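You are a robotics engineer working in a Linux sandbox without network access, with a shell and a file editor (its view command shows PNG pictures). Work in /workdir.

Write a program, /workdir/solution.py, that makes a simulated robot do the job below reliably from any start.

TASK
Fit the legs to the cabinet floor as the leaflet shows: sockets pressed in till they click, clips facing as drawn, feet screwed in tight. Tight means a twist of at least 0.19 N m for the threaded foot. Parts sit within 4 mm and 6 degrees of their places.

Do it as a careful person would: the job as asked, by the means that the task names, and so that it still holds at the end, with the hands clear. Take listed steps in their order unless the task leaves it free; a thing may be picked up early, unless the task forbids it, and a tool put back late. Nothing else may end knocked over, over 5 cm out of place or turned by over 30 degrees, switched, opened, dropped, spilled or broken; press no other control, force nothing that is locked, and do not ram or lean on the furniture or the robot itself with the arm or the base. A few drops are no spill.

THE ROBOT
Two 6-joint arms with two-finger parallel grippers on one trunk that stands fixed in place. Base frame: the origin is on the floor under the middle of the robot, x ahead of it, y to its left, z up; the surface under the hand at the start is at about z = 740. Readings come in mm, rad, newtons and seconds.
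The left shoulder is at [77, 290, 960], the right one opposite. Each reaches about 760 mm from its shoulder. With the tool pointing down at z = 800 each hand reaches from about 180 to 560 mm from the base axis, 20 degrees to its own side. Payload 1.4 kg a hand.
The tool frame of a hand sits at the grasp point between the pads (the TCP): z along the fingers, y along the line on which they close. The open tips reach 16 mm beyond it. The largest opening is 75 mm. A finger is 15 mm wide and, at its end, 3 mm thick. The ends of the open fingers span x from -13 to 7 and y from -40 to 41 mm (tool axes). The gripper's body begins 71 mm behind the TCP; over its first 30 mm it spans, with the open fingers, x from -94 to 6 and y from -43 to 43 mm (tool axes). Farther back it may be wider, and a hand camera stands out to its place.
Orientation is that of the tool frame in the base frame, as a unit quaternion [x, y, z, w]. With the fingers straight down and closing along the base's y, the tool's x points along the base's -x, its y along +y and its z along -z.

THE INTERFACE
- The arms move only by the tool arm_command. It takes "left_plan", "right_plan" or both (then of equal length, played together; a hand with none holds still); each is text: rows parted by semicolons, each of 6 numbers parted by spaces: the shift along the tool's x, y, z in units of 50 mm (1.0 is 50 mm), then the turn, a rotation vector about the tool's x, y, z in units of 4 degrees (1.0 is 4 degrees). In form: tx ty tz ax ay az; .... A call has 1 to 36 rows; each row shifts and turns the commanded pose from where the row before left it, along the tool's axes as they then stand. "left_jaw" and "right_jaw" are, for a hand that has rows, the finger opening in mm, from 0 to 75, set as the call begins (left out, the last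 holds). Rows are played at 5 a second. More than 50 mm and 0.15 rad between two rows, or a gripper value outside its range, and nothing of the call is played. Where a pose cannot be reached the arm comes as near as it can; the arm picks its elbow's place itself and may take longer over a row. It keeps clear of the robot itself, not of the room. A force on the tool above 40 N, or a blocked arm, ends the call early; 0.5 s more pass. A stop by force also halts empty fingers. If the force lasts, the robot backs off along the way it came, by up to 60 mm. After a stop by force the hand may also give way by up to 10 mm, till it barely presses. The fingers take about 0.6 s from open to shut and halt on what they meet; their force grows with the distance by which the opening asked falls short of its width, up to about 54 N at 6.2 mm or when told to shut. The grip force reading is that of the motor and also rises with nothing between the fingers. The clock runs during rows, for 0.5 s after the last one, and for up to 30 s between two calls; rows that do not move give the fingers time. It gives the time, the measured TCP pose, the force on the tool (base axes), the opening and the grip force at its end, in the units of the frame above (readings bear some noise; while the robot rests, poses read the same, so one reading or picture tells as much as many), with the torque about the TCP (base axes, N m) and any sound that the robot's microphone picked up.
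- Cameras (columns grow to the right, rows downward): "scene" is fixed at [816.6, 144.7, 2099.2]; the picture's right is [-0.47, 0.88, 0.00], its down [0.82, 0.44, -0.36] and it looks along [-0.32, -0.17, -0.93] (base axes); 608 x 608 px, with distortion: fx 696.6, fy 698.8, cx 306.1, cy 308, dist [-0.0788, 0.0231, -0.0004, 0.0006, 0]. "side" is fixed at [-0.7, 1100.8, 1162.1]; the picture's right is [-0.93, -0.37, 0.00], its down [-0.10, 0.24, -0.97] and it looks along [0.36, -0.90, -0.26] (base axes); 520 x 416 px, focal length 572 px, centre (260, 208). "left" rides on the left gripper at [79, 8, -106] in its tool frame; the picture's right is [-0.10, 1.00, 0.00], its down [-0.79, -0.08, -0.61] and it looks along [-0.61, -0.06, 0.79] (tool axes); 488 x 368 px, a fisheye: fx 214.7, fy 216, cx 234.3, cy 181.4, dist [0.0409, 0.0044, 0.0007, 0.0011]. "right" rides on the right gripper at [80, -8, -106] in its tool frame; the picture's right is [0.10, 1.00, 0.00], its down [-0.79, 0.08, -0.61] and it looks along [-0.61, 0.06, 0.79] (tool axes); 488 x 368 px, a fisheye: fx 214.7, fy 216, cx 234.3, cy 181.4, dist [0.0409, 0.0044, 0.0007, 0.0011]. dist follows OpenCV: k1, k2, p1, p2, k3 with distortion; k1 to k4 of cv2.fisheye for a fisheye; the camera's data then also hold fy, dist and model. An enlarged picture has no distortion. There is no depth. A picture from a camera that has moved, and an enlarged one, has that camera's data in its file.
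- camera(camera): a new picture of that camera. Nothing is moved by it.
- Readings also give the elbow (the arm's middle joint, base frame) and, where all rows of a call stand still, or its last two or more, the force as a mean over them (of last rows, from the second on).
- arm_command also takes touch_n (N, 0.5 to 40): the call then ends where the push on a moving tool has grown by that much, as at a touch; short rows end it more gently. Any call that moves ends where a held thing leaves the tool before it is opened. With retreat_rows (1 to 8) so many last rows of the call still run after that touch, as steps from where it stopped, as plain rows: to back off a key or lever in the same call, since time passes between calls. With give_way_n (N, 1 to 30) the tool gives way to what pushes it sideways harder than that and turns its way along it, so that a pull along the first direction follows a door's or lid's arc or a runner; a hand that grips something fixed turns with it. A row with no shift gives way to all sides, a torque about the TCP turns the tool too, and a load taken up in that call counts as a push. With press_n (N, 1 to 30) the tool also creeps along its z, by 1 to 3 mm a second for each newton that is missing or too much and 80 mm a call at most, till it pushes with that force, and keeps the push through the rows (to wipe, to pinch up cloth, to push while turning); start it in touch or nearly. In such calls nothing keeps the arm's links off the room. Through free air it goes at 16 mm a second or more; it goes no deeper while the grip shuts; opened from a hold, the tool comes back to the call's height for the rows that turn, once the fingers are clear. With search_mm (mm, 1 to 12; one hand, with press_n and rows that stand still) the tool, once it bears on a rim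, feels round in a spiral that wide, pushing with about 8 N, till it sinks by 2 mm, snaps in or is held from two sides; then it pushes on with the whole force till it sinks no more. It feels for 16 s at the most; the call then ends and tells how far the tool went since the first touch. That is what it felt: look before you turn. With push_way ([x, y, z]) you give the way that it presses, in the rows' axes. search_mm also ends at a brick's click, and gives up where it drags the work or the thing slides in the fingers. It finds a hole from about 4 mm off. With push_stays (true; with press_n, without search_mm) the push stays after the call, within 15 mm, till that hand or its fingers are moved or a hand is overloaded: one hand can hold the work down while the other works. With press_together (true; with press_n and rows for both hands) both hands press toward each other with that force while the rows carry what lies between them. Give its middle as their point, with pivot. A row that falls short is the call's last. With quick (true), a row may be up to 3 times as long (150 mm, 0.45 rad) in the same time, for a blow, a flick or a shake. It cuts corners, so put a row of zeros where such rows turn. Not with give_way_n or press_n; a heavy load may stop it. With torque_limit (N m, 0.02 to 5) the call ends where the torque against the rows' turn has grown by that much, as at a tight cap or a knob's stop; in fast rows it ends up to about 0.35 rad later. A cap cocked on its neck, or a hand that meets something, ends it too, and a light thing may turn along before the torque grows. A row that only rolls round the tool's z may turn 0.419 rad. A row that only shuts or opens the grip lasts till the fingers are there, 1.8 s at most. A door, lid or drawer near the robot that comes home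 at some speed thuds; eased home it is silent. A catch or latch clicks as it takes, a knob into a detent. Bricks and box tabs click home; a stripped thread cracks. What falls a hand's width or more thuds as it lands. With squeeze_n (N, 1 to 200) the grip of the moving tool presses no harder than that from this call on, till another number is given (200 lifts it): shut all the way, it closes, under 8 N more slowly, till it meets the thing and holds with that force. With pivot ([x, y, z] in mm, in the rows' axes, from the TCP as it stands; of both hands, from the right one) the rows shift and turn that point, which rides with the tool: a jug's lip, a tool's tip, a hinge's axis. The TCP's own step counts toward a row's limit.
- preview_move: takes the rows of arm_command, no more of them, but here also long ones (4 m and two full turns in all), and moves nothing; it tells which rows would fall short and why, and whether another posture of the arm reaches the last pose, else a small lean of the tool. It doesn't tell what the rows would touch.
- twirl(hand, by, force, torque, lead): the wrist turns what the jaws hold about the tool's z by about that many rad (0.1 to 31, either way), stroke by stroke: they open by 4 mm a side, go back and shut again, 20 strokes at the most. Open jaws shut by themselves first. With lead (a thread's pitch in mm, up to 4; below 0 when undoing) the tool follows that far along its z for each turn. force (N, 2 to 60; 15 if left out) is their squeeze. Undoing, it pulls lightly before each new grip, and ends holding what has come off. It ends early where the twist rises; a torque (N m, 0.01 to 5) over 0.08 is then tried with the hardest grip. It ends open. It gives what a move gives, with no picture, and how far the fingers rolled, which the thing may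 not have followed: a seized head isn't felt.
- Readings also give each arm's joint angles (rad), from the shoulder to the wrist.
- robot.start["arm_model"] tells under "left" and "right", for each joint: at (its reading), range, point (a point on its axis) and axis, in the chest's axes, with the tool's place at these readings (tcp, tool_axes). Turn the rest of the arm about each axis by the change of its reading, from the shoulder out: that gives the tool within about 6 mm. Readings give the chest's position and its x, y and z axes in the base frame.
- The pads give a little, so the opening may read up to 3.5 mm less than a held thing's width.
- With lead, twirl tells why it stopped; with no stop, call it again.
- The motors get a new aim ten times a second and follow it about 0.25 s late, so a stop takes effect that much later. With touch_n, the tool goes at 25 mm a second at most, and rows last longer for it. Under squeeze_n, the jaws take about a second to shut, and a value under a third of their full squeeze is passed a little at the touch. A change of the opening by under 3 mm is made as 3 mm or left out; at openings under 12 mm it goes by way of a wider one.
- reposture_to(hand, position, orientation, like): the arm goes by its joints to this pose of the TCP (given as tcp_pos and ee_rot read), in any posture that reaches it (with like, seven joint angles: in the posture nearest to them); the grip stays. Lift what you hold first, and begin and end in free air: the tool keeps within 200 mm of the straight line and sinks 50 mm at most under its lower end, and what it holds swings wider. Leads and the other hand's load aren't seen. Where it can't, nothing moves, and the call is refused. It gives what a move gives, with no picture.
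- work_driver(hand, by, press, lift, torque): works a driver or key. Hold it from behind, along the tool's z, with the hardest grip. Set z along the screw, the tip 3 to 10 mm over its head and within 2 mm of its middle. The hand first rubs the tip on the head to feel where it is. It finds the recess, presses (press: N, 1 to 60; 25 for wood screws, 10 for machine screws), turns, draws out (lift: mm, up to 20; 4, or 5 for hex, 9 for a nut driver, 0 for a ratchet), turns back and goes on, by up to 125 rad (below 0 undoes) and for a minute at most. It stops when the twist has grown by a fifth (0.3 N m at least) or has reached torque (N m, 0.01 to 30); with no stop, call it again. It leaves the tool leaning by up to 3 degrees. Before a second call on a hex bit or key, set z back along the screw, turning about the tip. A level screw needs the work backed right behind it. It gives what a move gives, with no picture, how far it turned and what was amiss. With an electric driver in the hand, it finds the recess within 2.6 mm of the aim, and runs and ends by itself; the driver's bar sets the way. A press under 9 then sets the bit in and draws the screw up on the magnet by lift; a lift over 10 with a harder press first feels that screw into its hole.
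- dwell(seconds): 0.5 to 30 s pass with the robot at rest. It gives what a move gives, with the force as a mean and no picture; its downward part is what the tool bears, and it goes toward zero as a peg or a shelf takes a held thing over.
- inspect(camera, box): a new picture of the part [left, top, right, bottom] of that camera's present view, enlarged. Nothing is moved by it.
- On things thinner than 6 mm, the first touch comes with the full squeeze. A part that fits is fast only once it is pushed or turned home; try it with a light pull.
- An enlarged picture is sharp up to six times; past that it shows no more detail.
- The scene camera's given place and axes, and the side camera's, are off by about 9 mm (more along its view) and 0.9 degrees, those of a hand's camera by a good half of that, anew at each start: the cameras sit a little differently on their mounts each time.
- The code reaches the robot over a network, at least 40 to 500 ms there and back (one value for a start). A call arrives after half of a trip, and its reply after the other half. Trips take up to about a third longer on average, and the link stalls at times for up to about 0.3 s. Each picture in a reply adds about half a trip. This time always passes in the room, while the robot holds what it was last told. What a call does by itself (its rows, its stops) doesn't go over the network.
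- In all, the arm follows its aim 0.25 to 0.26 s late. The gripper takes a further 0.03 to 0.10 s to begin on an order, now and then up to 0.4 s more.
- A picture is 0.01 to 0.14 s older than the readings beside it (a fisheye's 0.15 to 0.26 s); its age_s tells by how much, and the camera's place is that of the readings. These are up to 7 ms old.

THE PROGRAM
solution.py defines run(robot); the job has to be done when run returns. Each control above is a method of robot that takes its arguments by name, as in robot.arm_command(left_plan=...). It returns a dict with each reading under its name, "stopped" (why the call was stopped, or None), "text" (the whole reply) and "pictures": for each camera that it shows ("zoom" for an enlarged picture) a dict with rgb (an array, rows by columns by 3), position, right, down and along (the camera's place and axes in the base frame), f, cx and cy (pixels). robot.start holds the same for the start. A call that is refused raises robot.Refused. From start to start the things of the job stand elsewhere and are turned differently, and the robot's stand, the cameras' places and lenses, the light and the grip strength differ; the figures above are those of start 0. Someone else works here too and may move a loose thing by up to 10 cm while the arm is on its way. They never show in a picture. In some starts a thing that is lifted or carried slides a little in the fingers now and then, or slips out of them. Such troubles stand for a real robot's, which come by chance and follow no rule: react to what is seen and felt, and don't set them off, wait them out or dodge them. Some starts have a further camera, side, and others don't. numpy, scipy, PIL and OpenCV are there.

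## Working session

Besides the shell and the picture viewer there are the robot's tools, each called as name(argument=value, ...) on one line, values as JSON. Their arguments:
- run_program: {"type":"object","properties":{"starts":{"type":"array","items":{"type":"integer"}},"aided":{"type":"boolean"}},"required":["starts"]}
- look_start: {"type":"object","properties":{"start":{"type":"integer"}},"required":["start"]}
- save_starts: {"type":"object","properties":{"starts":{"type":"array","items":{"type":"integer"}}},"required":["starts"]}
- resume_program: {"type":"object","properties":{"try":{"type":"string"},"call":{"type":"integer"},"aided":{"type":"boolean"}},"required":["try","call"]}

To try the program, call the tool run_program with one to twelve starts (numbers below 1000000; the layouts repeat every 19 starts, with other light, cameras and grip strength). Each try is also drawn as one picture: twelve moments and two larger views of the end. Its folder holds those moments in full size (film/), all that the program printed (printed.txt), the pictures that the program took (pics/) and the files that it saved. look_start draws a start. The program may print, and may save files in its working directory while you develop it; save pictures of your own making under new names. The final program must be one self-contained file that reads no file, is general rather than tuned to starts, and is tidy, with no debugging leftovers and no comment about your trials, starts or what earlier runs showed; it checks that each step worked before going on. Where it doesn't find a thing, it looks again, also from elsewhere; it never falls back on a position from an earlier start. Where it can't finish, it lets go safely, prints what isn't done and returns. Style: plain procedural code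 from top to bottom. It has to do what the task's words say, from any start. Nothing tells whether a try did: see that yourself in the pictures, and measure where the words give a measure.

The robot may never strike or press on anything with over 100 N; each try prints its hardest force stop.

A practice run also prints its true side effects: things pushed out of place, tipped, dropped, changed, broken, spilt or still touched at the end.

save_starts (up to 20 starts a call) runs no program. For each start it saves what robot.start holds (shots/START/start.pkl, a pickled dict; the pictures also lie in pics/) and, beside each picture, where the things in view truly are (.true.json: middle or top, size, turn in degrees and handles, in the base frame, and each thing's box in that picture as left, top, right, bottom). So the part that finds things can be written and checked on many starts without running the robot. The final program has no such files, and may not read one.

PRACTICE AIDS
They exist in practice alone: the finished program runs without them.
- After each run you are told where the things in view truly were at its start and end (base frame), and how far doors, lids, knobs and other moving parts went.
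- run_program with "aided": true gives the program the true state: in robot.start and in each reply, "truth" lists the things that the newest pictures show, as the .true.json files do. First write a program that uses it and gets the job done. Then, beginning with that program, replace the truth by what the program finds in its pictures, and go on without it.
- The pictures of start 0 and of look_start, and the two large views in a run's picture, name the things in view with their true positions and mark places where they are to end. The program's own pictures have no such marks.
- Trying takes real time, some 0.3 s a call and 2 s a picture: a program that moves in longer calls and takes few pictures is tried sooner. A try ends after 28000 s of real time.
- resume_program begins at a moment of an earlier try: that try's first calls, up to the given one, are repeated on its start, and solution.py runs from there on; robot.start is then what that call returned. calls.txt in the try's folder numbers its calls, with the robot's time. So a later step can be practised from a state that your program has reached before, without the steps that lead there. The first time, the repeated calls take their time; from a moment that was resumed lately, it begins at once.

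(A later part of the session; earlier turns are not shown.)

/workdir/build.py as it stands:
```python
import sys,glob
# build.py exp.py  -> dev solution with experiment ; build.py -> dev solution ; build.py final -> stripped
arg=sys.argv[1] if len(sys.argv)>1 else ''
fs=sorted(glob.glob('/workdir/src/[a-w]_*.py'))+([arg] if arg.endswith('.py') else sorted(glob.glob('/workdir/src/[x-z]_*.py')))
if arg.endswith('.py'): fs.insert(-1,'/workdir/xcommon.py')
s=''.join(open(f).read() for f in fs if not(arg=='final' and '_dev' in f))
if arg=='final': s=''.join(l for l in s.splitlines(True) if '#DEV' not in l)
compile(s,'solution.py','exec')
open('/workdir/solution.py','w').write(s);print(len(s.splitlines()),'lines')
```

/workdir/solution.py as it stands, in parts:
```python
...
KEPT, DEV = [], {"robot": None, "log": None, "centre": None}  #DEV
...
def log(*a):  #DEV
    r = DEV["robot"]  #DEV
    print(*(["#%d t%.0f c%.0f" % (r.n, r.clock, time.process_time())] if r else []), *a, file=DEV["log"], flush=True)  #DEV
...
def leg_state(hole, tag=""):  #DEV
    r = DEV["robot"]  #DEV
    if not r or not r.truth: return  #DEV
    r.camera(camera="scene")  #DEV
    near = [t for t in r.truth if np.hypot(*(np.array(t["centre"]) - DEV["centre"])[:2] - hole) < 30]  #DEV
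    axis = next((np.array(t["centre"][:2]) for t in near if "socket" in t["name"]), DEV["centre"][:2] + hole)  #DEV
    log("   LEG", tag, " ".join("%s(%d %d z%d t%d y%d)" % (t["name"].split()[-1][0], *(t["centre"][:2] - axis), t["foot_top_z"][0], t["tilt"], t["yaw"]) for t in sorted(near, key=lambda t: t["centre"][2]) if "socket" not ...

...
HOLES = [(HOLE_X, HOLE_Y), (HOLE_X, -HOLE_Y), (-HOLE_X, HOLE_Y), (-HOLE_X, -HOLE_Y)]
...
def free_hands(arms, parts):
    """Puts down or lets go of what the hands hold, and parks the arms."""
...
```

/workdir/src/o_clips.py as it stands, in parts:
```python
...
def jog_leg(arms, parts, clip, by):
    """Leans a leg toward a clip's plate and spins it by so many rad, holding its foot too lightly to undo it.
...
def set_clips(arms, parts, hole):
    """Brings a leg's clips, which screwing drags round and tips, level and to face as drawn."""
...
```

```bash
cd /workdir; cat src/d_shapes.py src/n_screw.py
```

```text
TABLE_Z, BOARD_Z, FLOOR_Z = 740.0, 752.0, 770.0
FLOOR_X, FLOOR_Y, GREEN = 132.0, 210.0, 18.0
BOARD = (-175.0, 144.5, -440.0, 440.0)
HOLE_X, HOLE_Y, HOLE_R = 85.0, 160.0, 17.5
HOLES = [(HOLE_X, HOLE_Y), (HOLE_X, -HOLE_Y), (-HOLE_X, HOLE_Y), (-HOLE_X, -HOLE_Y)]

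def drum(r, z0, z1, n=32, top=None):
    t = np.arange(n) * 2 * np.pi / n
    return np.array([(s * np.cos(a), s * np.sin(a), z) for z, s in ((z0, r), (z1, top or r)) for a in t])

def block(x0, x1, y0, y1, z0, z1):
    return np.array([(x, y, z) for x in (x0, x1) for y in (y0, y1) for z in (z0, z1)], float)

def bevelled(x0, x1, y0, y1, z0, z1):
    return np.vstack([block(x0 + a, x1 - a, y0 + b, y1 - b, z0 + c, z1 - c) for a, b, c in 0.8 - 0.8 * np.eye(3)])

def ring_piece(a0, a1):
    return np.array([(r * np.cos(a), r * np.sin(a), z) for a in np.radians([a0, a1]) for r in (16.7, 20.9) for z in (0.1, 13.9)])

# A part's frame lies at the middle of its underside, with z along its axis; a clip's plate faces its x.
SHAPES = {"socket": [drum(17, 0, 11), drum(28, 11, 14.5), drum(21.2, 14.5, 41, top=20.3)],
          "tube": [drum(16, 0, 105)],
          "foot": [np.vstack([drum(9, 0, 0)[:32], drum(11, 2, 33)]), drum(27.7, 33, 44)],
          "clip": [ring_piece(a, a + 17.5) for a in np.arange(14) * 17.5 - 122.5]
                  + [bevelled(17.5, 33.5, -6.9, 6.9, 0, 14), bevelled(31.4, 36, -21.7, 21.7, 0, 14)]}
BAND_Z, BORE_R = 92.0, 12.1
HEIGHT = {kind: max(V[:, 2].max() for V in pieces) for kind, pieces in SHAPES.items()}
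MIDDLE = {kind: np.array([8.0 * (kind == "clip"), 0, HEIGHT[kind] / 2]) for kind in SHAPES}
# The turns in degrees, about the part's x or y, in which it can rest on a level top.
RESTS = {"socket": [(0, 0), (0, 45), (0, 106), (0, 180)], "tube": [(0, 0), (0, 90)], "foot": [(0, 0), (0, 62), (0, 180)],
         "clip": [(0, 0), (0, 90), (90, 0), (0, -90)]}
FINGER = [(14, -5.7, 6.5, 2.4), (-16, -29, 10, 5.5), (-54, -50, 12, 25)]
SHELF = block(-80, 160, -430, 430, 750, 850)
# What stands round the floor: the leaflet, the rag, the cloth, the back wall and the board's holders.
FIXTURES = ([np.array([(x, y, z) for y in (-135, 305) for x, z in ((168, 740), (375, 1005), (440, 740))], float),
             block(165, 350, -430, -165, 740, 805), block(-200, 200, -760, -465, 740, 760), block(470, 500, -900, 460, 740, 1150)]
            + [drum(r, BOARD_Z, BOARD_Z + h, 12) + [x, side * y, 0] for side in (-1, 1)
               for x, y, r, h in ((43, 262, 22, 10), (109, 262, 22, 10), (37, 345, 18, 22), (120, 345, 18, 22))])

# All places are kept in the floor's frame. The floor lies loose, so the bench and the scene camera have poses in it.
WORLD = {"bench": np.eye(4), "scene": None}

def ground(x, y):
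    """The height of the top that lies at x, y."""
    u, v = (a * x + b * y + c for a, b, _, c in np.linalg.inv(WORLD["bench"])[:2])
    on_board = (u > BOARD[0]) & (u < BOARD[1]) & (v > BOARD[2]) & (v < BOARD[3])
    return np.where((np.abs(x) < FLOOR_X) & (np.abs(y) < FLOOR_Y), FLOOR_Z, np.where(on_board, BOARD_Z, TABLE_Z))

def resting(kind, rest, heading=0.0, x=0.0, y=0.0, z=None):
    """The pose of a part that rests in this way with its middle over x, y."""
    R = turn(heading * UP) @ turn(np.radians([*rest, 0]))
    low = (np.vstack(SHAPES[kind]) @ R[2]).min()
    return frame(R, np.r_[[x, y] - R[:2] @ MIDDLE[kind], (ground(x, y) if z is None else z) - low])

def middle(part):
    return moved(part["T"], MIDDLE[part["kind"]])

def open_holes(parts):
    return [hole for hole in HOLES if not any(p.get("hole") == hole for p in parts)]

def hulls(parts):
    return [moved(p["T"], np.vstack(SHAPES[p["kind"]])) for p in parts]

def faces(V):
    """The planes that bound a convex piece, as rows of an outward normal and an offset."""
    return np.unique(np.round(ConvexHull(V).equations, 5), axis=0)

FACES = {kind: [faces(V) for V in pieces] for kind, pieces in SHAPES.items()}

def outside_by(kind, P):
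    """About how far points in a part's frame lie outside it; below 0 is inside."""
    return np.min([(P @ F[:, :3].T + F[:, 3]).max(-1) for F in FACES[kind]], 0)

def finger_pieces(opening):
    """Both fingers in the tool frame, from sections of (z, back x, front x, thickness)."""
    rings = [[(x, opening / 2 + y, z) for x in (back, front) for y in (0, thick)] for z, back, front, thick in FINGER]
    return [np.array(a + b) * [1, side, 1] for side in (-1, 1) for a, b in zip(rings, rings[1:])]

def jaw_pieces(opening):
    return finger_pieces(opening) + [block(-70, 12, side * opening / 2, side * (opening / 2 + 26), -68, -54) for side in (-1, 1)]

PALM = [block(-70, 11, -43, 43, -68, -58), block(-94, 6, -43, 43, -101, -68), drum(32, -200, -90, 12) - [44, 0, 0]]
CAMERA = [block(74, 100, -22, 22, -130, -102), block(0, 85, -12, 12, -122, -110)]

def bench_edges(eye, holes):
    """Edges of the floor and its board that eye can see, in the floor's frame: places, outward ways, layers."""
    parts = []
    def line(a, b, z, way, layer, step, T=np.eye(4)):
        n = int(np.hypot(b[0] - a[0], b[1] - a[1]) / step)
        P = np.linspace([*a, z], [*b, z], n + 2)[1:-1]
        parts.append(np.column_stack([moved(T, P), np.tile([*T[:3, :2] @ way, layer], (n, 1))]))
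    white = FLOOR_Y - GREEN
    for s in (-1, 1):
        line((s * FLOOR_X, -FLOOR_Y), (s * FLOOR_X, white), FLOOR_Z, (s, 0), BLUE, 5)
    line((-FLOOR_X, -FLOOR_Y), (FLOOR_X, -FLOOR_Y), FLOOR_Z, (0, -1), BLUE, 4)
    line((-FLOOR_X, white), (FLOOR_X, white), FLOOR_Z, (0, 1), BLUE, 4)
    x0, x1, y0, y1 = BOARD
    for a, b, way in (((x0, y0), (x0, y1), (-1, 0)), ((x1, y0), (x1, y1), (1, 0)),
                      ((x0, y0), (x1, y0), (0, -1)), ((x0, y1), (x1, y1), (0, 1))):
        line(a, b, BOARD_Z, way, GREY, 6, WORLD["bench"])
    for x, y in holes:
        way = drum(1, 0, 0, 24)[:24]
        parts.append(np.column_stack([HOLE_R * way + [x, y, FLOOR_Z], -way, np.full(24, BLUE)]))
    E = np.vstack(parts)
    through = E[:, :2] + (eye[:2] - E[:, :2]) * (FLOOR_Z + 2 - BOARD_Z) / (eye[2] - BOARD_Z)
    E = E[(E[:, 2] > BOARD_Z) | np.any(np.abs(through) > [FLOOR_X + 2, FLOOR_Y + 2], 1)]
    return E[:, :3], E[:, 3:6], E[:, 6].astype(int)

GRIP_Z = 888.0
RUN_DOWN = 1150.0

def leaning(hole, way, by):
    """The move that leans a leg by so many degrees this way, about its root."""
    root = frame(p=[*hole, SEAT["tube"] + 11])
    return root @ frame(turn(np.radians(by) * np.cross(UP, way))) @ np.linalg.inv(root)

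def plan_strokes(arms, parts, hole):
    """The arm, and the hand's poses in 10 degree steps, for the best clockwise stroke on a foot."""
    best = (-np.inf, None, None)
    headings = np.arange(180, -181, -10)
    for arm in arms:
        solids = obstacles(arm, parts, [p for p in parts if p.get("hole") == hole and p["kind"] in ("tube", "foot")])
        for pitch in range(0, 46, 5):
            poses = pointing([*hole, GRIP_Z], headings, pitch)
            Q = joints_for(arm, raised(poses[:, None], np.array([-6, 40])))
            ok = (leeway(arm["chain"], Q).min(1) > 0.12) & (room_for(arm, Q[:, 0], hand_skin(75), solids) > 7)
            first = 0
            for i in range(len(ok)):
                if not ok[i]:
                    first = i + 1
                elif i > first and np.abs(Q[i, 0] - Q[i - 1, 0]).max() > 0.6:
                    first = i
                merit = min(i - first, 16) - pitch / 4 - 0.2 * abs(Q[(first + i) // 2, 0, 5]) + (arm["side"] * hole[1] > 0) * 3
                if 4 <= i - first <= 16 and merit > best[0]:
                    best = (merit, arm, poses[first:i + 1])
    check(best[1], "no hand can turn a foot")
    return best[1:]

def twist_on(arm, reply):
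    """The twist that the fingers bear about their own length."""
    return -float(np.array(reply[arm["hand"] + "_torque"]) @ skeleton(arm["chain"], arm["q"])[0][:3, 2])

def grip_foot(arm):
    stay(arm, 1, 0, squeeze_n=200)
    check(abs(arm["width"] - 55) < 4, "a foot isn't rightly between the fingers")

def tighten(arm, parts, poses, hole):
    """Twists a seated foot tight. Its tube would spin along, so it is pressed down and leant against its socket's wall."""
    shoulder = moved(arm["stand"], arm["chain"]["point"][0])[:2] - hole
    push = -min(36, 13000 / (np.linalg.norm(shoulder) - 20)) * UP
    openings = [-p["goal"][:3, 0] for p in parts if p.get("hole") == hole and p["kind"] == "clip"]
    way = unit(sum(openings) if openings else np.r_[shoulder, 0])
    lean, twists = 5.0, []
    for _ in range(4):
        go(arm, [joints_for(arm, poses[0])], step=44, wait=2)
        grip_foot(arm)
        Q = joints_for(arm, leaning(hole, way, lean) @ poses)
        play(arm, Q[:1], step=10, push=push)
        rep(arm, "lean")  #DEV
        if arm["aim"] is not None:
            twists.append(twist_on(arm, play(arm, Q[1:], step=25, push=push)))
            rep(arm, " tight %.1f %.0f %.2f" % (lean, -push[2], twists[-1]))  #DEV
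            leg_state(hole, "twisted")  #DEV
        if arm["aim"] is None:
            push *= 0.88
        else:
            lean += 0.6 * (twists[-1] < 0.34)
            go(arm, [joints_for(arm, poses[-1])], step=15, push=0.6 * push)
        relieve(arm)
        stay(arm, 1, 75)
        if len(twists) > 1 and min(twists[-2:]) > 0.3:
            break
    return twists

def come_to_foot(arms, arm, parts, pose):
    park(arms, parts, arm)
    travel(arm, parts, joints_for(arm, raised(pose, 40)), 3, 75)
    look(arm, parts)
    settle(arm, raised(pose, 34), within=2)
    check(straight(arm, pose, step=10, wait=2) < 6, "the fingers met something beside a foot")

def screw(arms, parts, foot):
    """Runs a foot down in strokes and tightens it."""
    hole = foot["hole"]
    arm, poses = plan_strokes(arms, parts, hole)
    log("strokes", hole, arm["hand"], len(poses), "pitch %.0f" % np.degrees(np.arccos(min(1, -poses[0][2, 2]))))  #DEV
    come_to_foot(arms, arm, parts, poses[0])
    Q = joints_for(arm, poses)
    at = 0
    while foot.setdefault("turned", 0) < RUN_DOWN:
        go(arm, Q[at::-1], step=44, wait=1)
        at = min(len(Q) - 1, int((RUN_DOWN - foot["turned"]) / 10) + 1)
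        grip_foot(arm)
        reply = go(arm, Q[[0, *range(at + 1)]], step=44, wait=1, push=-18 * UP)
        foot["turned"] += 10 * at
        rep(arm, "turn %.2f" % twist_on(arm, reply))  #DEV
        leg_state(hole, "turn")  #DEV
        relieve(arm)
        stay(arm, 1, 75)
    first = len(Q) // 2 - 2
    go(arm, Q[np.linspace(at, first, abs(at - first) + 1).astype(int)], step=44)
    tighten(arm, parts, poses[first:first + 5], hole)
    straight(arm, raised(true_pose(arm), 40), step=20, wait=2)
    foot["T"] = raised(foot["T"], -13)
    foot["tight"] = True
    leg_state(hole, "tight")  #DEV
```

```bash
cd /workdir; sed -n '/^def list_rubs/,$p' o_clips_face047.py; cat src/b_dev.py src/z_dev.py
```

```text
def list_rubs():
    """The tool's poses in a clip's frame in which the shut fingertips just touch the face of its plate, and their costs."""
    side, lean, spin, y = (v.ravel() for v in np.meshgrid(
        np.radians(np.arange(-90, 91, 15)), np.arange(10, 56, 7.5), np.arange(0, 360, 20), [0, -8, 8, -15, 15]))
    tools = frame(turn(np.radians(lean)[:, None] * np.column_stack([-np.sin(side), np.cos(side), 0 * side]))) @ pointing([0, 0, 0], spin)
    fingers = np.vstack(finger_pieces(0))
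    fingers = fingers[fingers[:, 2] > -20]
    first = moved(tools, fingers)[..., 0].argmin(1)
    tools[:, :3, 3] = np.column_stack([0 * y + 36, y, 0 * y + 9]) - (tools[:, :3, :3] @ fingers[first, :, None])[..., 0]
    good = (fingers[first, 2] > 0) & (tools[:, 0, 0] < 0.35)
    return tools[good], ((lean / 25) ** 2 + (y / 5) ** 2)[good]

RUBS, RUB_COSTS = list_rubs()

def plan_rub(arms, parts, clip):
    """The arm, its pose at a clip's plate and the turns through which to rub the clip, as far toward its goal as one rub can."""
    yaw, aim = clip["lie"][5], clip.get("aim", 0)
    turns = np.linspace(yaw, aim, int(abs(yaw - aim) / 0.17) + 2)
    poses = clip["goal"] @ frame(turn(np.multiply.outer(turns, UP)))
    best = (np.inf,)
    for arm in arms:
        solids = obstacles(arm, parts, [clip])
        cost, alive = RUB_COSTS.copy(), np.arange(len(RUBS))
        for hand, used in clip.get("rubs", ()):
            cost += 1.5 * (hand == arm["hand"]) * (np.abs(RUBS - used)[:, :3, :3].max((1, 2)) < 0.4)
        spare, room = np.full((2, len(RUBS)), np.inf)
        for i, pose in enumerate(poses):
            Q = joints_for(arm, pose @ frame(p=[(-2, 0, 0), (7, 0, -5), (7, 0, 25)]) @ RUBS[alive, None])
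            spare[alive] = np.minimum(spare[alive], leeway(arm["chain"], Q).min(1))
            Q, alive = Q[spare[alive] > 0.04], alive[spare[alive] > 0.04]
            for k in range(3):
                if len(alive):
                    room[alive] = np.minimum(room[alive], room_for(arm, Q[:, k], hand_skin(0), solids))
                    Q, alive = Q[room[alive] > 3], alive[room[alive] > 3]
            if not len(alive):
                break
            total = cost[alive] + 300 / (room[alive] ** 2 + 5) + 0.25 / spare[alive] + (i < len(poses) - 1) * (12 + 4 * (len(poses) - i))
            if total.min() < best[0] and (i > 1 or i == len(poses) - 1):
                best = (total.min(), arm, RUBS[alive[total.argmin()]], poses[:i + 1])
    log("  plan %.1f" % best[0])  #DEV
    return best[1:]

def creep(arm, Q, step):
    """Moves slowly through Q, and then leads on those joints that friction has kept short of its end."""
    go(arm, Q, step=step, wait=2)
    for _ in range(3):
        short = np.maximum((Q[-1] - arm["q"]) * arm["way"], 0) * arm["way"]
        log("  creep", ((Q[-1] - arm["q"]) * arm["way"] * 1e3).round(), DEV["where"]())  #DEV
        if np.linalg.norm(forward(arm["chain"], arm["q"])[1][:3] @ short) < 1:
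            break
        go(arm, [arm["goal"] + 0.8 * short], step=step, wait=2)

def rub(arms, parts, clip, arm, tool, poses):
    """Pushes a clip's plate inward with the shut fingertips, lifts it level and draws it round by friction, and eases off."""
    at = lambda pose, out, up: pose @ frame(p=[out, 0, up]) @ tool
    turning = np.linalg.norm(gap(poses[0], poses[-1])) > 0.04
    depth = (1.4, 2.2, 1.0, 3.0)[len(clip.setdefault("rubs", [])) % 4] + 0.6 * turning
    drop = 1.5 + 17 * np.clip(clip["lie"][4], 0, 0.28)
    log("RUB", clip["hole"], clip["goal"][2, 3], arm["hand"], len(poses), "x", tool[:3, 0], "z", tool[:3, 2], "y %.0f" % tool[1, 3], "depth %.1f drop %.1f" % (depth, drop))  #DEV
    tip = min(np.vstack(finger_pieces(0))[[0, 1, 2, 3, 16, 17, 18, 19]], key=lambda p: moved(tool, p)[0])  #DEV
    DEV["where"] = lambda: (moved(np.linalg.inv(DEV["pose"]) @ true_pose(arm), tip) - moved(tool, tip)).round(1)  #DEV
    DEV["pose"] = poses[0]  #DEV
    park(arms, parts, arm)
    clip["rubs"].append((arm["hand"], tool))
    travel(arm, parts, joints_for(arm, at(poses[0], 7, 25)), 2, 0)
    straight(arm, at(poses[0], 7, -drop), step=12, wait=2)
    look(arm, parts)
    settle(arm, at(poses[0], 4.5, -drop), -poses[0][:3, 0], within=1.5, tries=3)
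    log("  settled", DEV["where"]())  #DEV
    creep(arm, [*line(arm, at(poses[0], 1.5, -drop)), joints_for(arm, at(poses[0], -depth, 0), arm["way"])], 2)
    leg_state(clip["hole"], "lifted")  #DEV
    if turning:
        DEV["pose"] = poses[-1]  #DEV
        creep(arm, joints_for(arm, at(poses[1:], -depth, 0), arm["way"]), 4)
        leg_state(clip["hole"], "drawn")  #DEV
    straight(arm, at(poses[-1], 3, 1), step=1.2)
    straight(arm, at(poses[-1], 7, 25), step=12)
    leg_state(clip["hole"], "left")  #DEV
    clip.update(T=poses[-1], lie=gap(clip["goal"], poses[-1]))

def rock_leg(arms, parts, hole, way):
    """Leans a leg this way by its foot and lets it right itself, which leaves its clips' rings as far this way as they go."""
    arm, poses = plan_strokes(arms, parts, hole)
    pose = poses[np.abs(poses[:, :3, 1] @ way).argmax()]
    log("ROCK", hole, arm["hand"])  #DEV
    come_to_foot(arms, arm, parts, pose)
    grip_foot(arm)
    go(arm, joints_for(arm, np.array([leaning(hole, way, by) @ pose for by in (5, 5, 5, 1.5)])), step=4, wait=2)
    leg_state(hole, "rocked")  #DEV
    stay(arm, 2, 75)
    straight(arm, raised(true_pose(arm), 40), step=20)
    leg_state(hole, "righted")  #DEV

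def set_clips(arms, parts, hole):
    """Brings a leg's clips, which screwing drags round and tips, level and to face as drawn."""
    clips = sorted((p for p in parts if p["kind"] == "clip" and p.get("hole") == hole), key=lambda p: p["goal"][2, 3])
    lower, upper = clips[0], clips[-1]
    arm = arms[int(hole[1] < 0)]
    for clip in clips:
        clip["rounds"] = clip.get("rounds", 0) + 1
    for _ in range(8 * len(clips)):
        park(arms, parts, arm)
        follow_floor(arms, parts)
        for clip in clips[::-1]:
            measure_clip(arm, parts, clip)
        leg_state(hole, "seen")  #DEV
        upper["tries"] = upper.get("tries", 0) + 1
        degrees = min(4.2 + 0.15 * upper["tries"] / len(clips), 5.5)
        if all(sits_well(clip["lie"], degrees) for clip in clips):
            for clip in clips:
                clip["set"] = True
            return
        # The upper clip's weight levels the lower one, and turning the lower one upsets the upper, unless that is far round.
        near = abs(upper["lie"][5]) < 0.35
        clip = lower if near and (abs(lower["lie"][5]) > np.radians(degrees - 0.5) or sits_well(upper["lie"], degrees)) else upper
        plan = plan_rub(arms, parts, clip)
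        if not plan:
            spin_leg(arms, parts, hole, upper["lie"][5] if clip is upper else -0.6)
            continue
        if clip is not lower and near and clip["lie"][4] > 0.07:
            rock_leg(arms, parts, hole, clip["goal"][:3, 0])
            clip["lie"][4] = 0.28
        rub(arms, parts, clip, *plan)
    check(False, "a clip doesn't stay as drawn")
import pickle, time, os  #DEV
np.set_printoptions(suppress=True, precision=2, linewidth=200)  #DEV
KEPT, DEV = [], {"robot": None, "log": None, "centre": None}  #DEV
def keep(view):  #DEV
    view["n"] = getattr(DEV["robot"], "n", 0)  #DEV
    KEPT.append(view)  #DEV
def log(*a):  #DEV
    r = DEV["robot"]  #DEV
    print(*(["#%d t%.0f c%.0f" % (r.n, r.clock, time.process_time())] if r else []), *a, file=DEV["log"], flush=True)  #DEV
def show(x): return "(%.1f %.1f %.1f | %.1f %.1f %.1f)" % (*x[:3], *np.degrees(x[3:]))  #DEV
def notes(r): return [l for l in r["text"].split("\n") if not l.startswith(("left_", "right_", "clock", "chest")) and "joints allow" not in l and not l.startswith(("stops so", "stopped in"))]  #DEV
def rep(arm, tag=""):  #DEV
    r, h = arm["reply"], arm["hand"]  #DEV
    log(tag, h[0], true_pose(arm)[:3, 3].round(1), "F", r.get(h + "_mean force", r[h + "_wrist_force"]), "Q", r[h + "_torque"], "w", r[h + "_gripper_width"], (r["stopped"] or "")[28:110], notes(r) or "")  #DEV
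def versus(part, tag="", fresh=False):  #DEV
    r = DEV["robot"]  #DEV
    if not r or not r.truth: return  #DEV
    if fresh: r.camera(camera="scene")  #DEV
    kind, T = part["kind"], part["T"]  #DEV
    mid = moved(T, [13 * (kind == "clip"), 0, HEIGHT[kind] / 2])  #DEV
    ts = [t for t in r.truth if kind in t["name"]]  #DEV
    if not ts: return log("   truth", tag, kind, "not seen")  #DEV
    t = min(ts, key=lambda t: np.linalg.norm(np.array(t["centre"]) - DEV["centre"] - mid))  #DEV
    yaw = np.degrees(np.arctan2(T[1, 0], T[0, 0])) + 90  #DEV
    log("   truth", tag, kind, np.array(t["centre"]) - DEV["centre"], "est-truth", (mid - t["centre"] + DEV["centre"]).round(1), "tilt %s/%.1f" % (t["tilt"], np.degrees(np.arccos(min(1, T[2, 2])))), "yaw %s" % t["yaw"] + ("/%.1f" % ((yaw + 180) % 360 - 180) if kind == "clip" else ""), t["foot_top_z"])  #DEV
def leg_state(hole, tag=""):  #DEV
    r = DEV["robot"]  #DEV
    if not r or not r.truth: return  #DEV
    r.camera(camera="scene")  #DEV
    near = [t for t in r.truth if np.hypot(*(np.array(t["centre"]) - DEV["centre"])[:2] - hole) < 30]  #DEV
    axis = next((np.array(t["centre"][:2]) for t in near if "socket" in t["name"]), DEV["centre"][:2] + hole)  #DEV
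    log("   LEG", tag, " ".join("%s(%d %d z%d t%d y%d)" % (t["name"].split()[-1][0], *(t["centre"][:2] - axis), t["foot_top_z"][0], t["tilt"], t["yaw"]) for t in sorted(near, key=lambda t: t["centre"][2]) if "socket" not in t["name"]))  #DEV

OFF={0:(100,0),1:(0,0),2:(50,-50),3:(0,0),4:(50,150),5:(50,-50),6:(100,0),7:(150,50),8:(0,0),9:(100,50),10:(50,0),11:(100,150),12:(150,50),13:(150,0),14:(0,0),15:(0,50),16:(150,150),17:(50,50),18:(0,100)}
class Spy:
    def __init__(s,r): s.r=r;s.start=r.start;s.n=0;s.truth=r.start.get('truth');s.Refused=r.Refused;s.clock=r.start['clock']
    def __getattr__(s,k):
        def f(**a):
            if s.clock>DEV.get('tmax',2500)+200: raise KeyboardInterrupt
            s.n+=1;o=getattr(s.r,k)(**a);s.clock=o.get('clock',s.clock)
            if o.get('truth'): s.truth=o['truth']
            if 'heard' in o['text'] and 'snap' not in o['text']: log('HEARD',[l for l in o['text'].split('\n') if 'heard' in l])
            return o
        return f
def flush_views():
    for v in KEPT:
        w={k:x for k,x in v.items() if k not in('layers','tints','rgb')}
        w['png']=cv2.imencode('.png',v['rgb'])[1]
        if 'hidden' in w: w['hidden']=cv2.imencode('.png',w['hidden'])[1]
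        os.makedirs('views',exist_ok=True);pickle.dump(w,open('views/%d.pkl'%v['n'],'wb'))
    KEPT.clear()
def checkpoint(arms,parts,done):
    n=DEV['robot'].n;flush_views();log('CHECKPOINT',n,'done',done)
    pickle.dump(([{k:v for k,v in a.items() if k!='robot' and k!='reply'} for a in arms],parts,done,n),open('ck%d.pkl'%n,'wb'));pickle.dump({'bench':WORLD['bench'],'scene':dict(WORLD['scene'],layers=None,hidden=None)},open('w%d.pkl'%n,'wb'))
    if done>=DEV.get('until',99) or DEV['robot'].clock>DEV.get('tmax',2500) or os.path.exists('/workdir/STOP') or os.path.exists('STOP'): raise KeyboardInterrupt
def restore(robot):
    arms,parts,done,robot.n=pickle.load(open(DEV['resume'],'rb'))
    for a in arms:
        a['robot']=robot;a.setdefault('shy',0)
        if DEV.get('call',robot.n)!=robot.n: a['aim']=None;a['q']=np.array(robot.start[a['hand']+'_joint angles'])[a['chain']['used']]
    robot.n=DEV.get('call',robot.n)
    w=DEV['resume'].replace('/ck','/w')
    for p in parts:
        if p.get('hole'): p.setdefault('goal',p['T'])
    if os.path.exists(w): WORLD.update(pickle.load(open(w,'rb')))
    else:
        stands=[a['stand'] for a in arms];park(arms,parts);place_scene(arms)
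        for a,s in zip(arms,stands): a['stand']=s
    return arms,parts
real_run=run
if os.path.exists('/workdir/exp.py'): exec(open('/workdir/exp.py').read())
def run(robot):
    import json,traceback
    start=int(os.getcwd().split('start')[-1].split('_')[0].split('/')[0]) if 'start' in os.getcwd() else None
    if os.path.exists('/workdir/dev.json'): DEV.update(json.load(open('/workdir/dev.json')))
    if robot.start['clock']<1: DEV['resume']=None
    if start is None: start=DEV['start']
    DEV.update(robot=Spy(robot),log=open('log.txt','w'),centre=np.array([335+OFF[start%19][0],-105+OFF[start%19][1],0.]))
    try: work(*restore(DEV['robot'])) if DEV.get('resume') else real_run(DEV['robot'])
    except KeyboardInterrupt: print('stopped early')
    except Exception: log(traceback.format_exc());print(traceback.format_exc()[-400:])
    finally: flush_views();log('END')
```

```bash
cd /workdir; cat > exp.py <<'EOF'
real_work=work
def work(arms,parts):
    for p in parts:
        if p['kind']=='clip' and p['hole']==HOLES[0]: p['set']=True
    for trial in range(6):
        DEV.update(run=(7,7,10)[trial%3],inward=(0,1.5,1.5)[trial%3],top=(2,3,4)[trial%3])
        for h in (HOLES[3],HOLES[2]):
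            try: set_clips(arms,parts,h)
            except RuntimeError as e:
                log('SETBACK',e);free_hands(arms,parts)
            if DEV['robot'].n>1500: break
        log('TRIAL END');[leg_state(h,'final') for h in (HOLES[2],HOLES[3])]
        if DEV['robot'].n>1450: break
        for h in (HOLES[3],HOLES[2]):
            cl=[p for p in parts if p['kind']=='clip' and p['hole']==h]
            jog_leg(arms,parts,max(cl,key=lambda p:p['goal'][2,3]),-0.4)
            for p in cl:
                for key in('set','sweeps','tries','rounds','aim'): p.pop(key,0)
EOF
python3 build.py; grep -c "" solution.py; grep -n "range(8 \* len" src/o_clips.py; sed -i 's/range(8 \* len(clips))/range(5 * len(clips))/' src/o_clips.py; python3 build.py
```

```text
1973 lines
1973
189:    for _ in range(8 * len(clips)):
1973 lines
```

resume_program(try="041_start49", call=885, aided=true)

```text
start 49: the program ran to its end; ended at 3547 s after 801 calls; force stops 0; side effects: none; picture: runs/049_start49/film.png
truly, at the start (base frame, mm): leg tube middle [390.0, 419.0, 804.0], turned -97.0 degrees; leg tube middle [478.0, -217.0, 804.0], turned -90.0 degrees; leg tube middle [479.0, 307.0, 804.0], turned 141.0 degrees; leg tube middle [544.0, -217.0, 804.0], turned -90.0 degrees; kickboard clip middle [331.0, 466.0, 759.0], turned 173.0 degrees; kickboard clip middle [302.0, -315.0, 759.0], turned -92.0 degrees; kickboard clip middle [485.0, 470.0, 759.0], turned 70.0 degrees; kickboard clip middle [367.0, -311.0, 759.0], turned -7.0 degrees; leg socket middle [315.0, 317.0, 772.0], turned -90.0 degrees; threaded foot middle [560.0, 472.0, 774.0], turned 86.0 degrees; leg socket middle [315.0, -227.0, 772.0], turned -90.0 degrees; threaded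 foot middle [472.0, -300.0, 774.0], turned -90.0 degrees; leg socket middle [400.0, 317.0, 772.0], turned -90.0 degrees; threaded foot middle [555.0, 390.0, 774.0], turned -90.0 degrees; leg socket middle [400.0, -227.0, 772.0], turned -90.0 degrees; threaded foot middle [555.0, -300.0, 774.0], turned -90.0 degrees
truly, at the end (base frame, mm): leg tube middle [522.0, 205.0, 826.0], turned -22.0 degrees; leg tube middle [521.0, -116.0, 826.0], turned 51.0 degrees; leg tube middle [351.0, 205.0, 826.0], turned -51.0 degrees; leg tube middle [350.0, -116.0, 826.0], turned 117.0 degrees; kickboard clip middle [535.0, 207.0, 809.0], turned 100.0 degrees; kickboard clip middle [337.0, 205.0, 823.0], turned -91.0 degrees; kickboard clip middle [351.0, 217.0, 807.0], turned -176.0 degrees; kickboard clip middle [336.0, -117.0, 808.0], turned -87.0 degrees; leg socket middle [521.0, 204.0, 779.0], turned 172.0 degrees; threaded foot middle [351.0, 205.0, 871.0], turned -133.0 degrees; leg socket middle [521.0, -116.0, 779.0], turned 16.0 degrees; threaded foot middle [521.0, -116.0, 871.0], turned 51.0 degrees; leg socket middle [351.0, 205.0, 779.0], turned -175.0 degrees; threaded foot middle [522.0, 205.0, 871.0], turned 7.0 degrees; leg socket middle [351.0, -115.0, 779.0], turned -160.0 degrees; threaded foot middle [350.0, -116.0, 871.0], turned 131.0 degrees
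```

```bash
cd /workdir; python3 rb.py 049 | cut -c1-220
```

```text
runs/049_start49/log.txt 
#895 -1-1 L rC n10 d7,0,2 |f-1,0[0. -0.3 1.7] r15/t15/+3 => r15/t15/+2 ; t15 y-88
#915 -1-1 L rC n3 d7,0,2 |f-1,0[-0.9 -0.4 2.6] r15/t13/-15 => r15/t13/-15 ; t14 y-104
#936 -1-1 L lC n3 d7,0,2 |f-1,-1[-2.2 0.7 3.1] r15/t15/+5 => r15/t15/+4 ; t15 y-86
#959 -1-1 L rC n3 d7,0,2 |f-1,-1[-4.2 -1.6 5. ] r14/t14/-17 => r14/t14/-17 ; t13 y-110
#978 -1-1 L lC n3 d7,0,2 |f-1,-1[-1.5 0.7 2.4] r14/t15/+6 => r14/t15/+6
#993 t2001 c16 SETBACK a clip doesn't stay as drawn ; t0 y169 t16 y-119
#1006 -1+1 U lC n4 d7,0,2 |f0,-1[2.2 0.1 2.6] r13/t14/+3 => r11/t0/+10 r14/t15/+1 ; t0 y-170 t15 y-89
#1028 -1+1 L lC n3 d7,0,2 |f0,-1[-0.2 -1.1 2.1] r11/t0/+14 => r11/t0/+14 r13/t14/+3 ; t0 y-166 t14 y-87
#1049 -1+1 L lC n3 d7,0,2 |f1,-1[-0.6 -1.1 3.3] r11/t0/-1 => r11/t0/-1 r13/t15/-10 ; t0 y179 t15 y-100 JOG0>-100
#1082 -1+1 U lC n3 d7,0,2 |f5,-4[-0.3 -0.2 2.2] r10/t5/-7 => r12/t0/+1 r14/t13/-13 ; t0 y-179 t13 y-103 JOG0>-103
#1114 -1+1 U lC n3 d7,0,2 |f0,-1[-4.6 0.6 3.1] r14/t15/+0 => r12/t0/-2 r14/t15/+0 ; t0 y178 t15 y-90
#1136 -1+1 U rC n3 d7,0,2 |f0,0[-0.8 0.3 0.3] r13/t14/-13 => r12/t0/-2 r13/t14/-13 ; t0 y178 t14 y-103 JOG0>-102
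#1176 -1+1 U lC n3 d7,0,2 |f0,-1[-2.2 -0.7 1.5] r14/t15/+0 => r12/t0/+0 r14/t15/+1 ; t0 y-180 t14 y-91
#1196 -1+1 U lC n3 d7,0,2 |f0,0[-1.2 0.1 3. ] r13/t14/-14 => r13/t0/+0 r13/t14/-14 ; t0 y-180 t14 y-104 JOG0>-104
#1230 -1+1 U lC n3 d7,0,2 |f0,-1[0.8 -0.1 1. ] r13/t14/+3 => r12/t0/+1 r13/t14/+3 ; t0 y-179 t14 y-87
#1249 -1+1 U lC n3 d7,0,2 |f0,-1[-1.4 0.3 1.3] r13/t13/-15 => r13/t0/+1 r13/t13/-14
#1261 t2590 c63 SETBACK a clip doesn't stay as drawn
#1265 t2599 c63 TRIAL END JOG-23>-105 JOG-23>-105 ; t15 y-105
#1302 -1-1 L lC n3 d7,1.5,3 |f1,-1[-2.3 0.9 5.4] r14/t13/+8 => r14/t13/+5 ; t13 y-85
#1324 -1-1 L rC n3 d7,1.5,3 |f0,-1[-0.7 0.3 3.4] r12/t0/-14 => r12/t0/-14 ; t11 y-105
#1342 -1-1 L rC n3 d7,1.5,3 |f0,-1[-0.2 -0.2 2.4] r12/t0/-10 => r12/t0/-16 ; t0 y-106
#1362 -1-1 L lC n3 d7,1.5,3 |f-1,-1[-2.5 0.5 1.8] r15/t12/+7 => r15/t12/+8 ; t12 y-82
#1385 -1-1 L rC n2 d7,1.5,3 |f-1,-1[-4.9 -0.8 6.1] r15/t12/+3 => r15/t12/+3
#1397 t2915 c76 SETBACK a clip doesn't stay as drawn ; t0 y179 t14 y-105 JOG0>-105
#1425 -1+1 U lC n3 d7,1.5,3 |f0,-1[-1.5 -0.2 2.7] r13/t14/+2 => r12/t0/+1 r13/t14/+2 ; t0 y-179 t14 y-88
#1444 -1+1 U rC n3 d7,1.5,3 |f1,0[-0.2 0.5 2.5] r13/t14/-13 => r12/t0/+1 r13/t14/-13 ; t0 y-179 t14 y-103 JOG0>-102
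#1481 -1+1 U lC n3 d7,1.5,3 |f0,-1[-2.8 0. 4.7] r14/t14/+2 => r12/t0/+3 r14/t14/+2 ; t0 y-177 t14 y-88
#1501 -1+1 U lC n3 d7,1.5,3 |f3,1[0.8 -0.7 4.1] r11/t0/-3 => r12/t0/+3 r14/t13/+5 ; t0 y-177 t13 y-85
#1523 -1+1 U lC n3 d7,1.5,3 |f0,0[-0.7 -2.1 4.2] r14/t14/-18 => r13/t0/+2 r14/t13/-17 ; t0 y-180 t14 y-106 JOG0>-104
#1557 -1+1 U lC n3 d7,1.5,3 |f0,0[-2.9 -0.8 5.9] r13/t15/-1 => r12/t0/-1 r13/t15/-1 ; t0 y179 t15 y-91
#1577 -1+1 U lC n3 d7,1.5,3 |f0,0[-0.3 -1. 3.8] r13/t14/-15 => r12/t0/-1 r13/t14/-15 ; t0 y179 t14 y-105 JOG0>-105
#1608 -1+1 U lC n3 d7,1.5,3 |f0,0[-3.7 0.2 5.8] r13/t14/+1 => r12/t0/+1 r13/t14/+1 ; t0 y-179 t14 y-89
#1629 -1+1 U rC n3 d7,1.5,3 |f0,0[-0.9 0.5 3. ] r13/t15/-12 => r12/t0/+2 r13/t15/-12 ; t0 y-178 t15 y-102 JOG0>-102
#1665 -1+1 U lC n3 d7,1.5,3 |f-1,0[-2.5 -0.5 4.3] r14/t15/-1 => r12/t0/+4 r14/t15/-1
#1680 t3539 c134 SETBACK a clip doesn't stay as drawn
#1684 t3547 c134 TRIAL END
```

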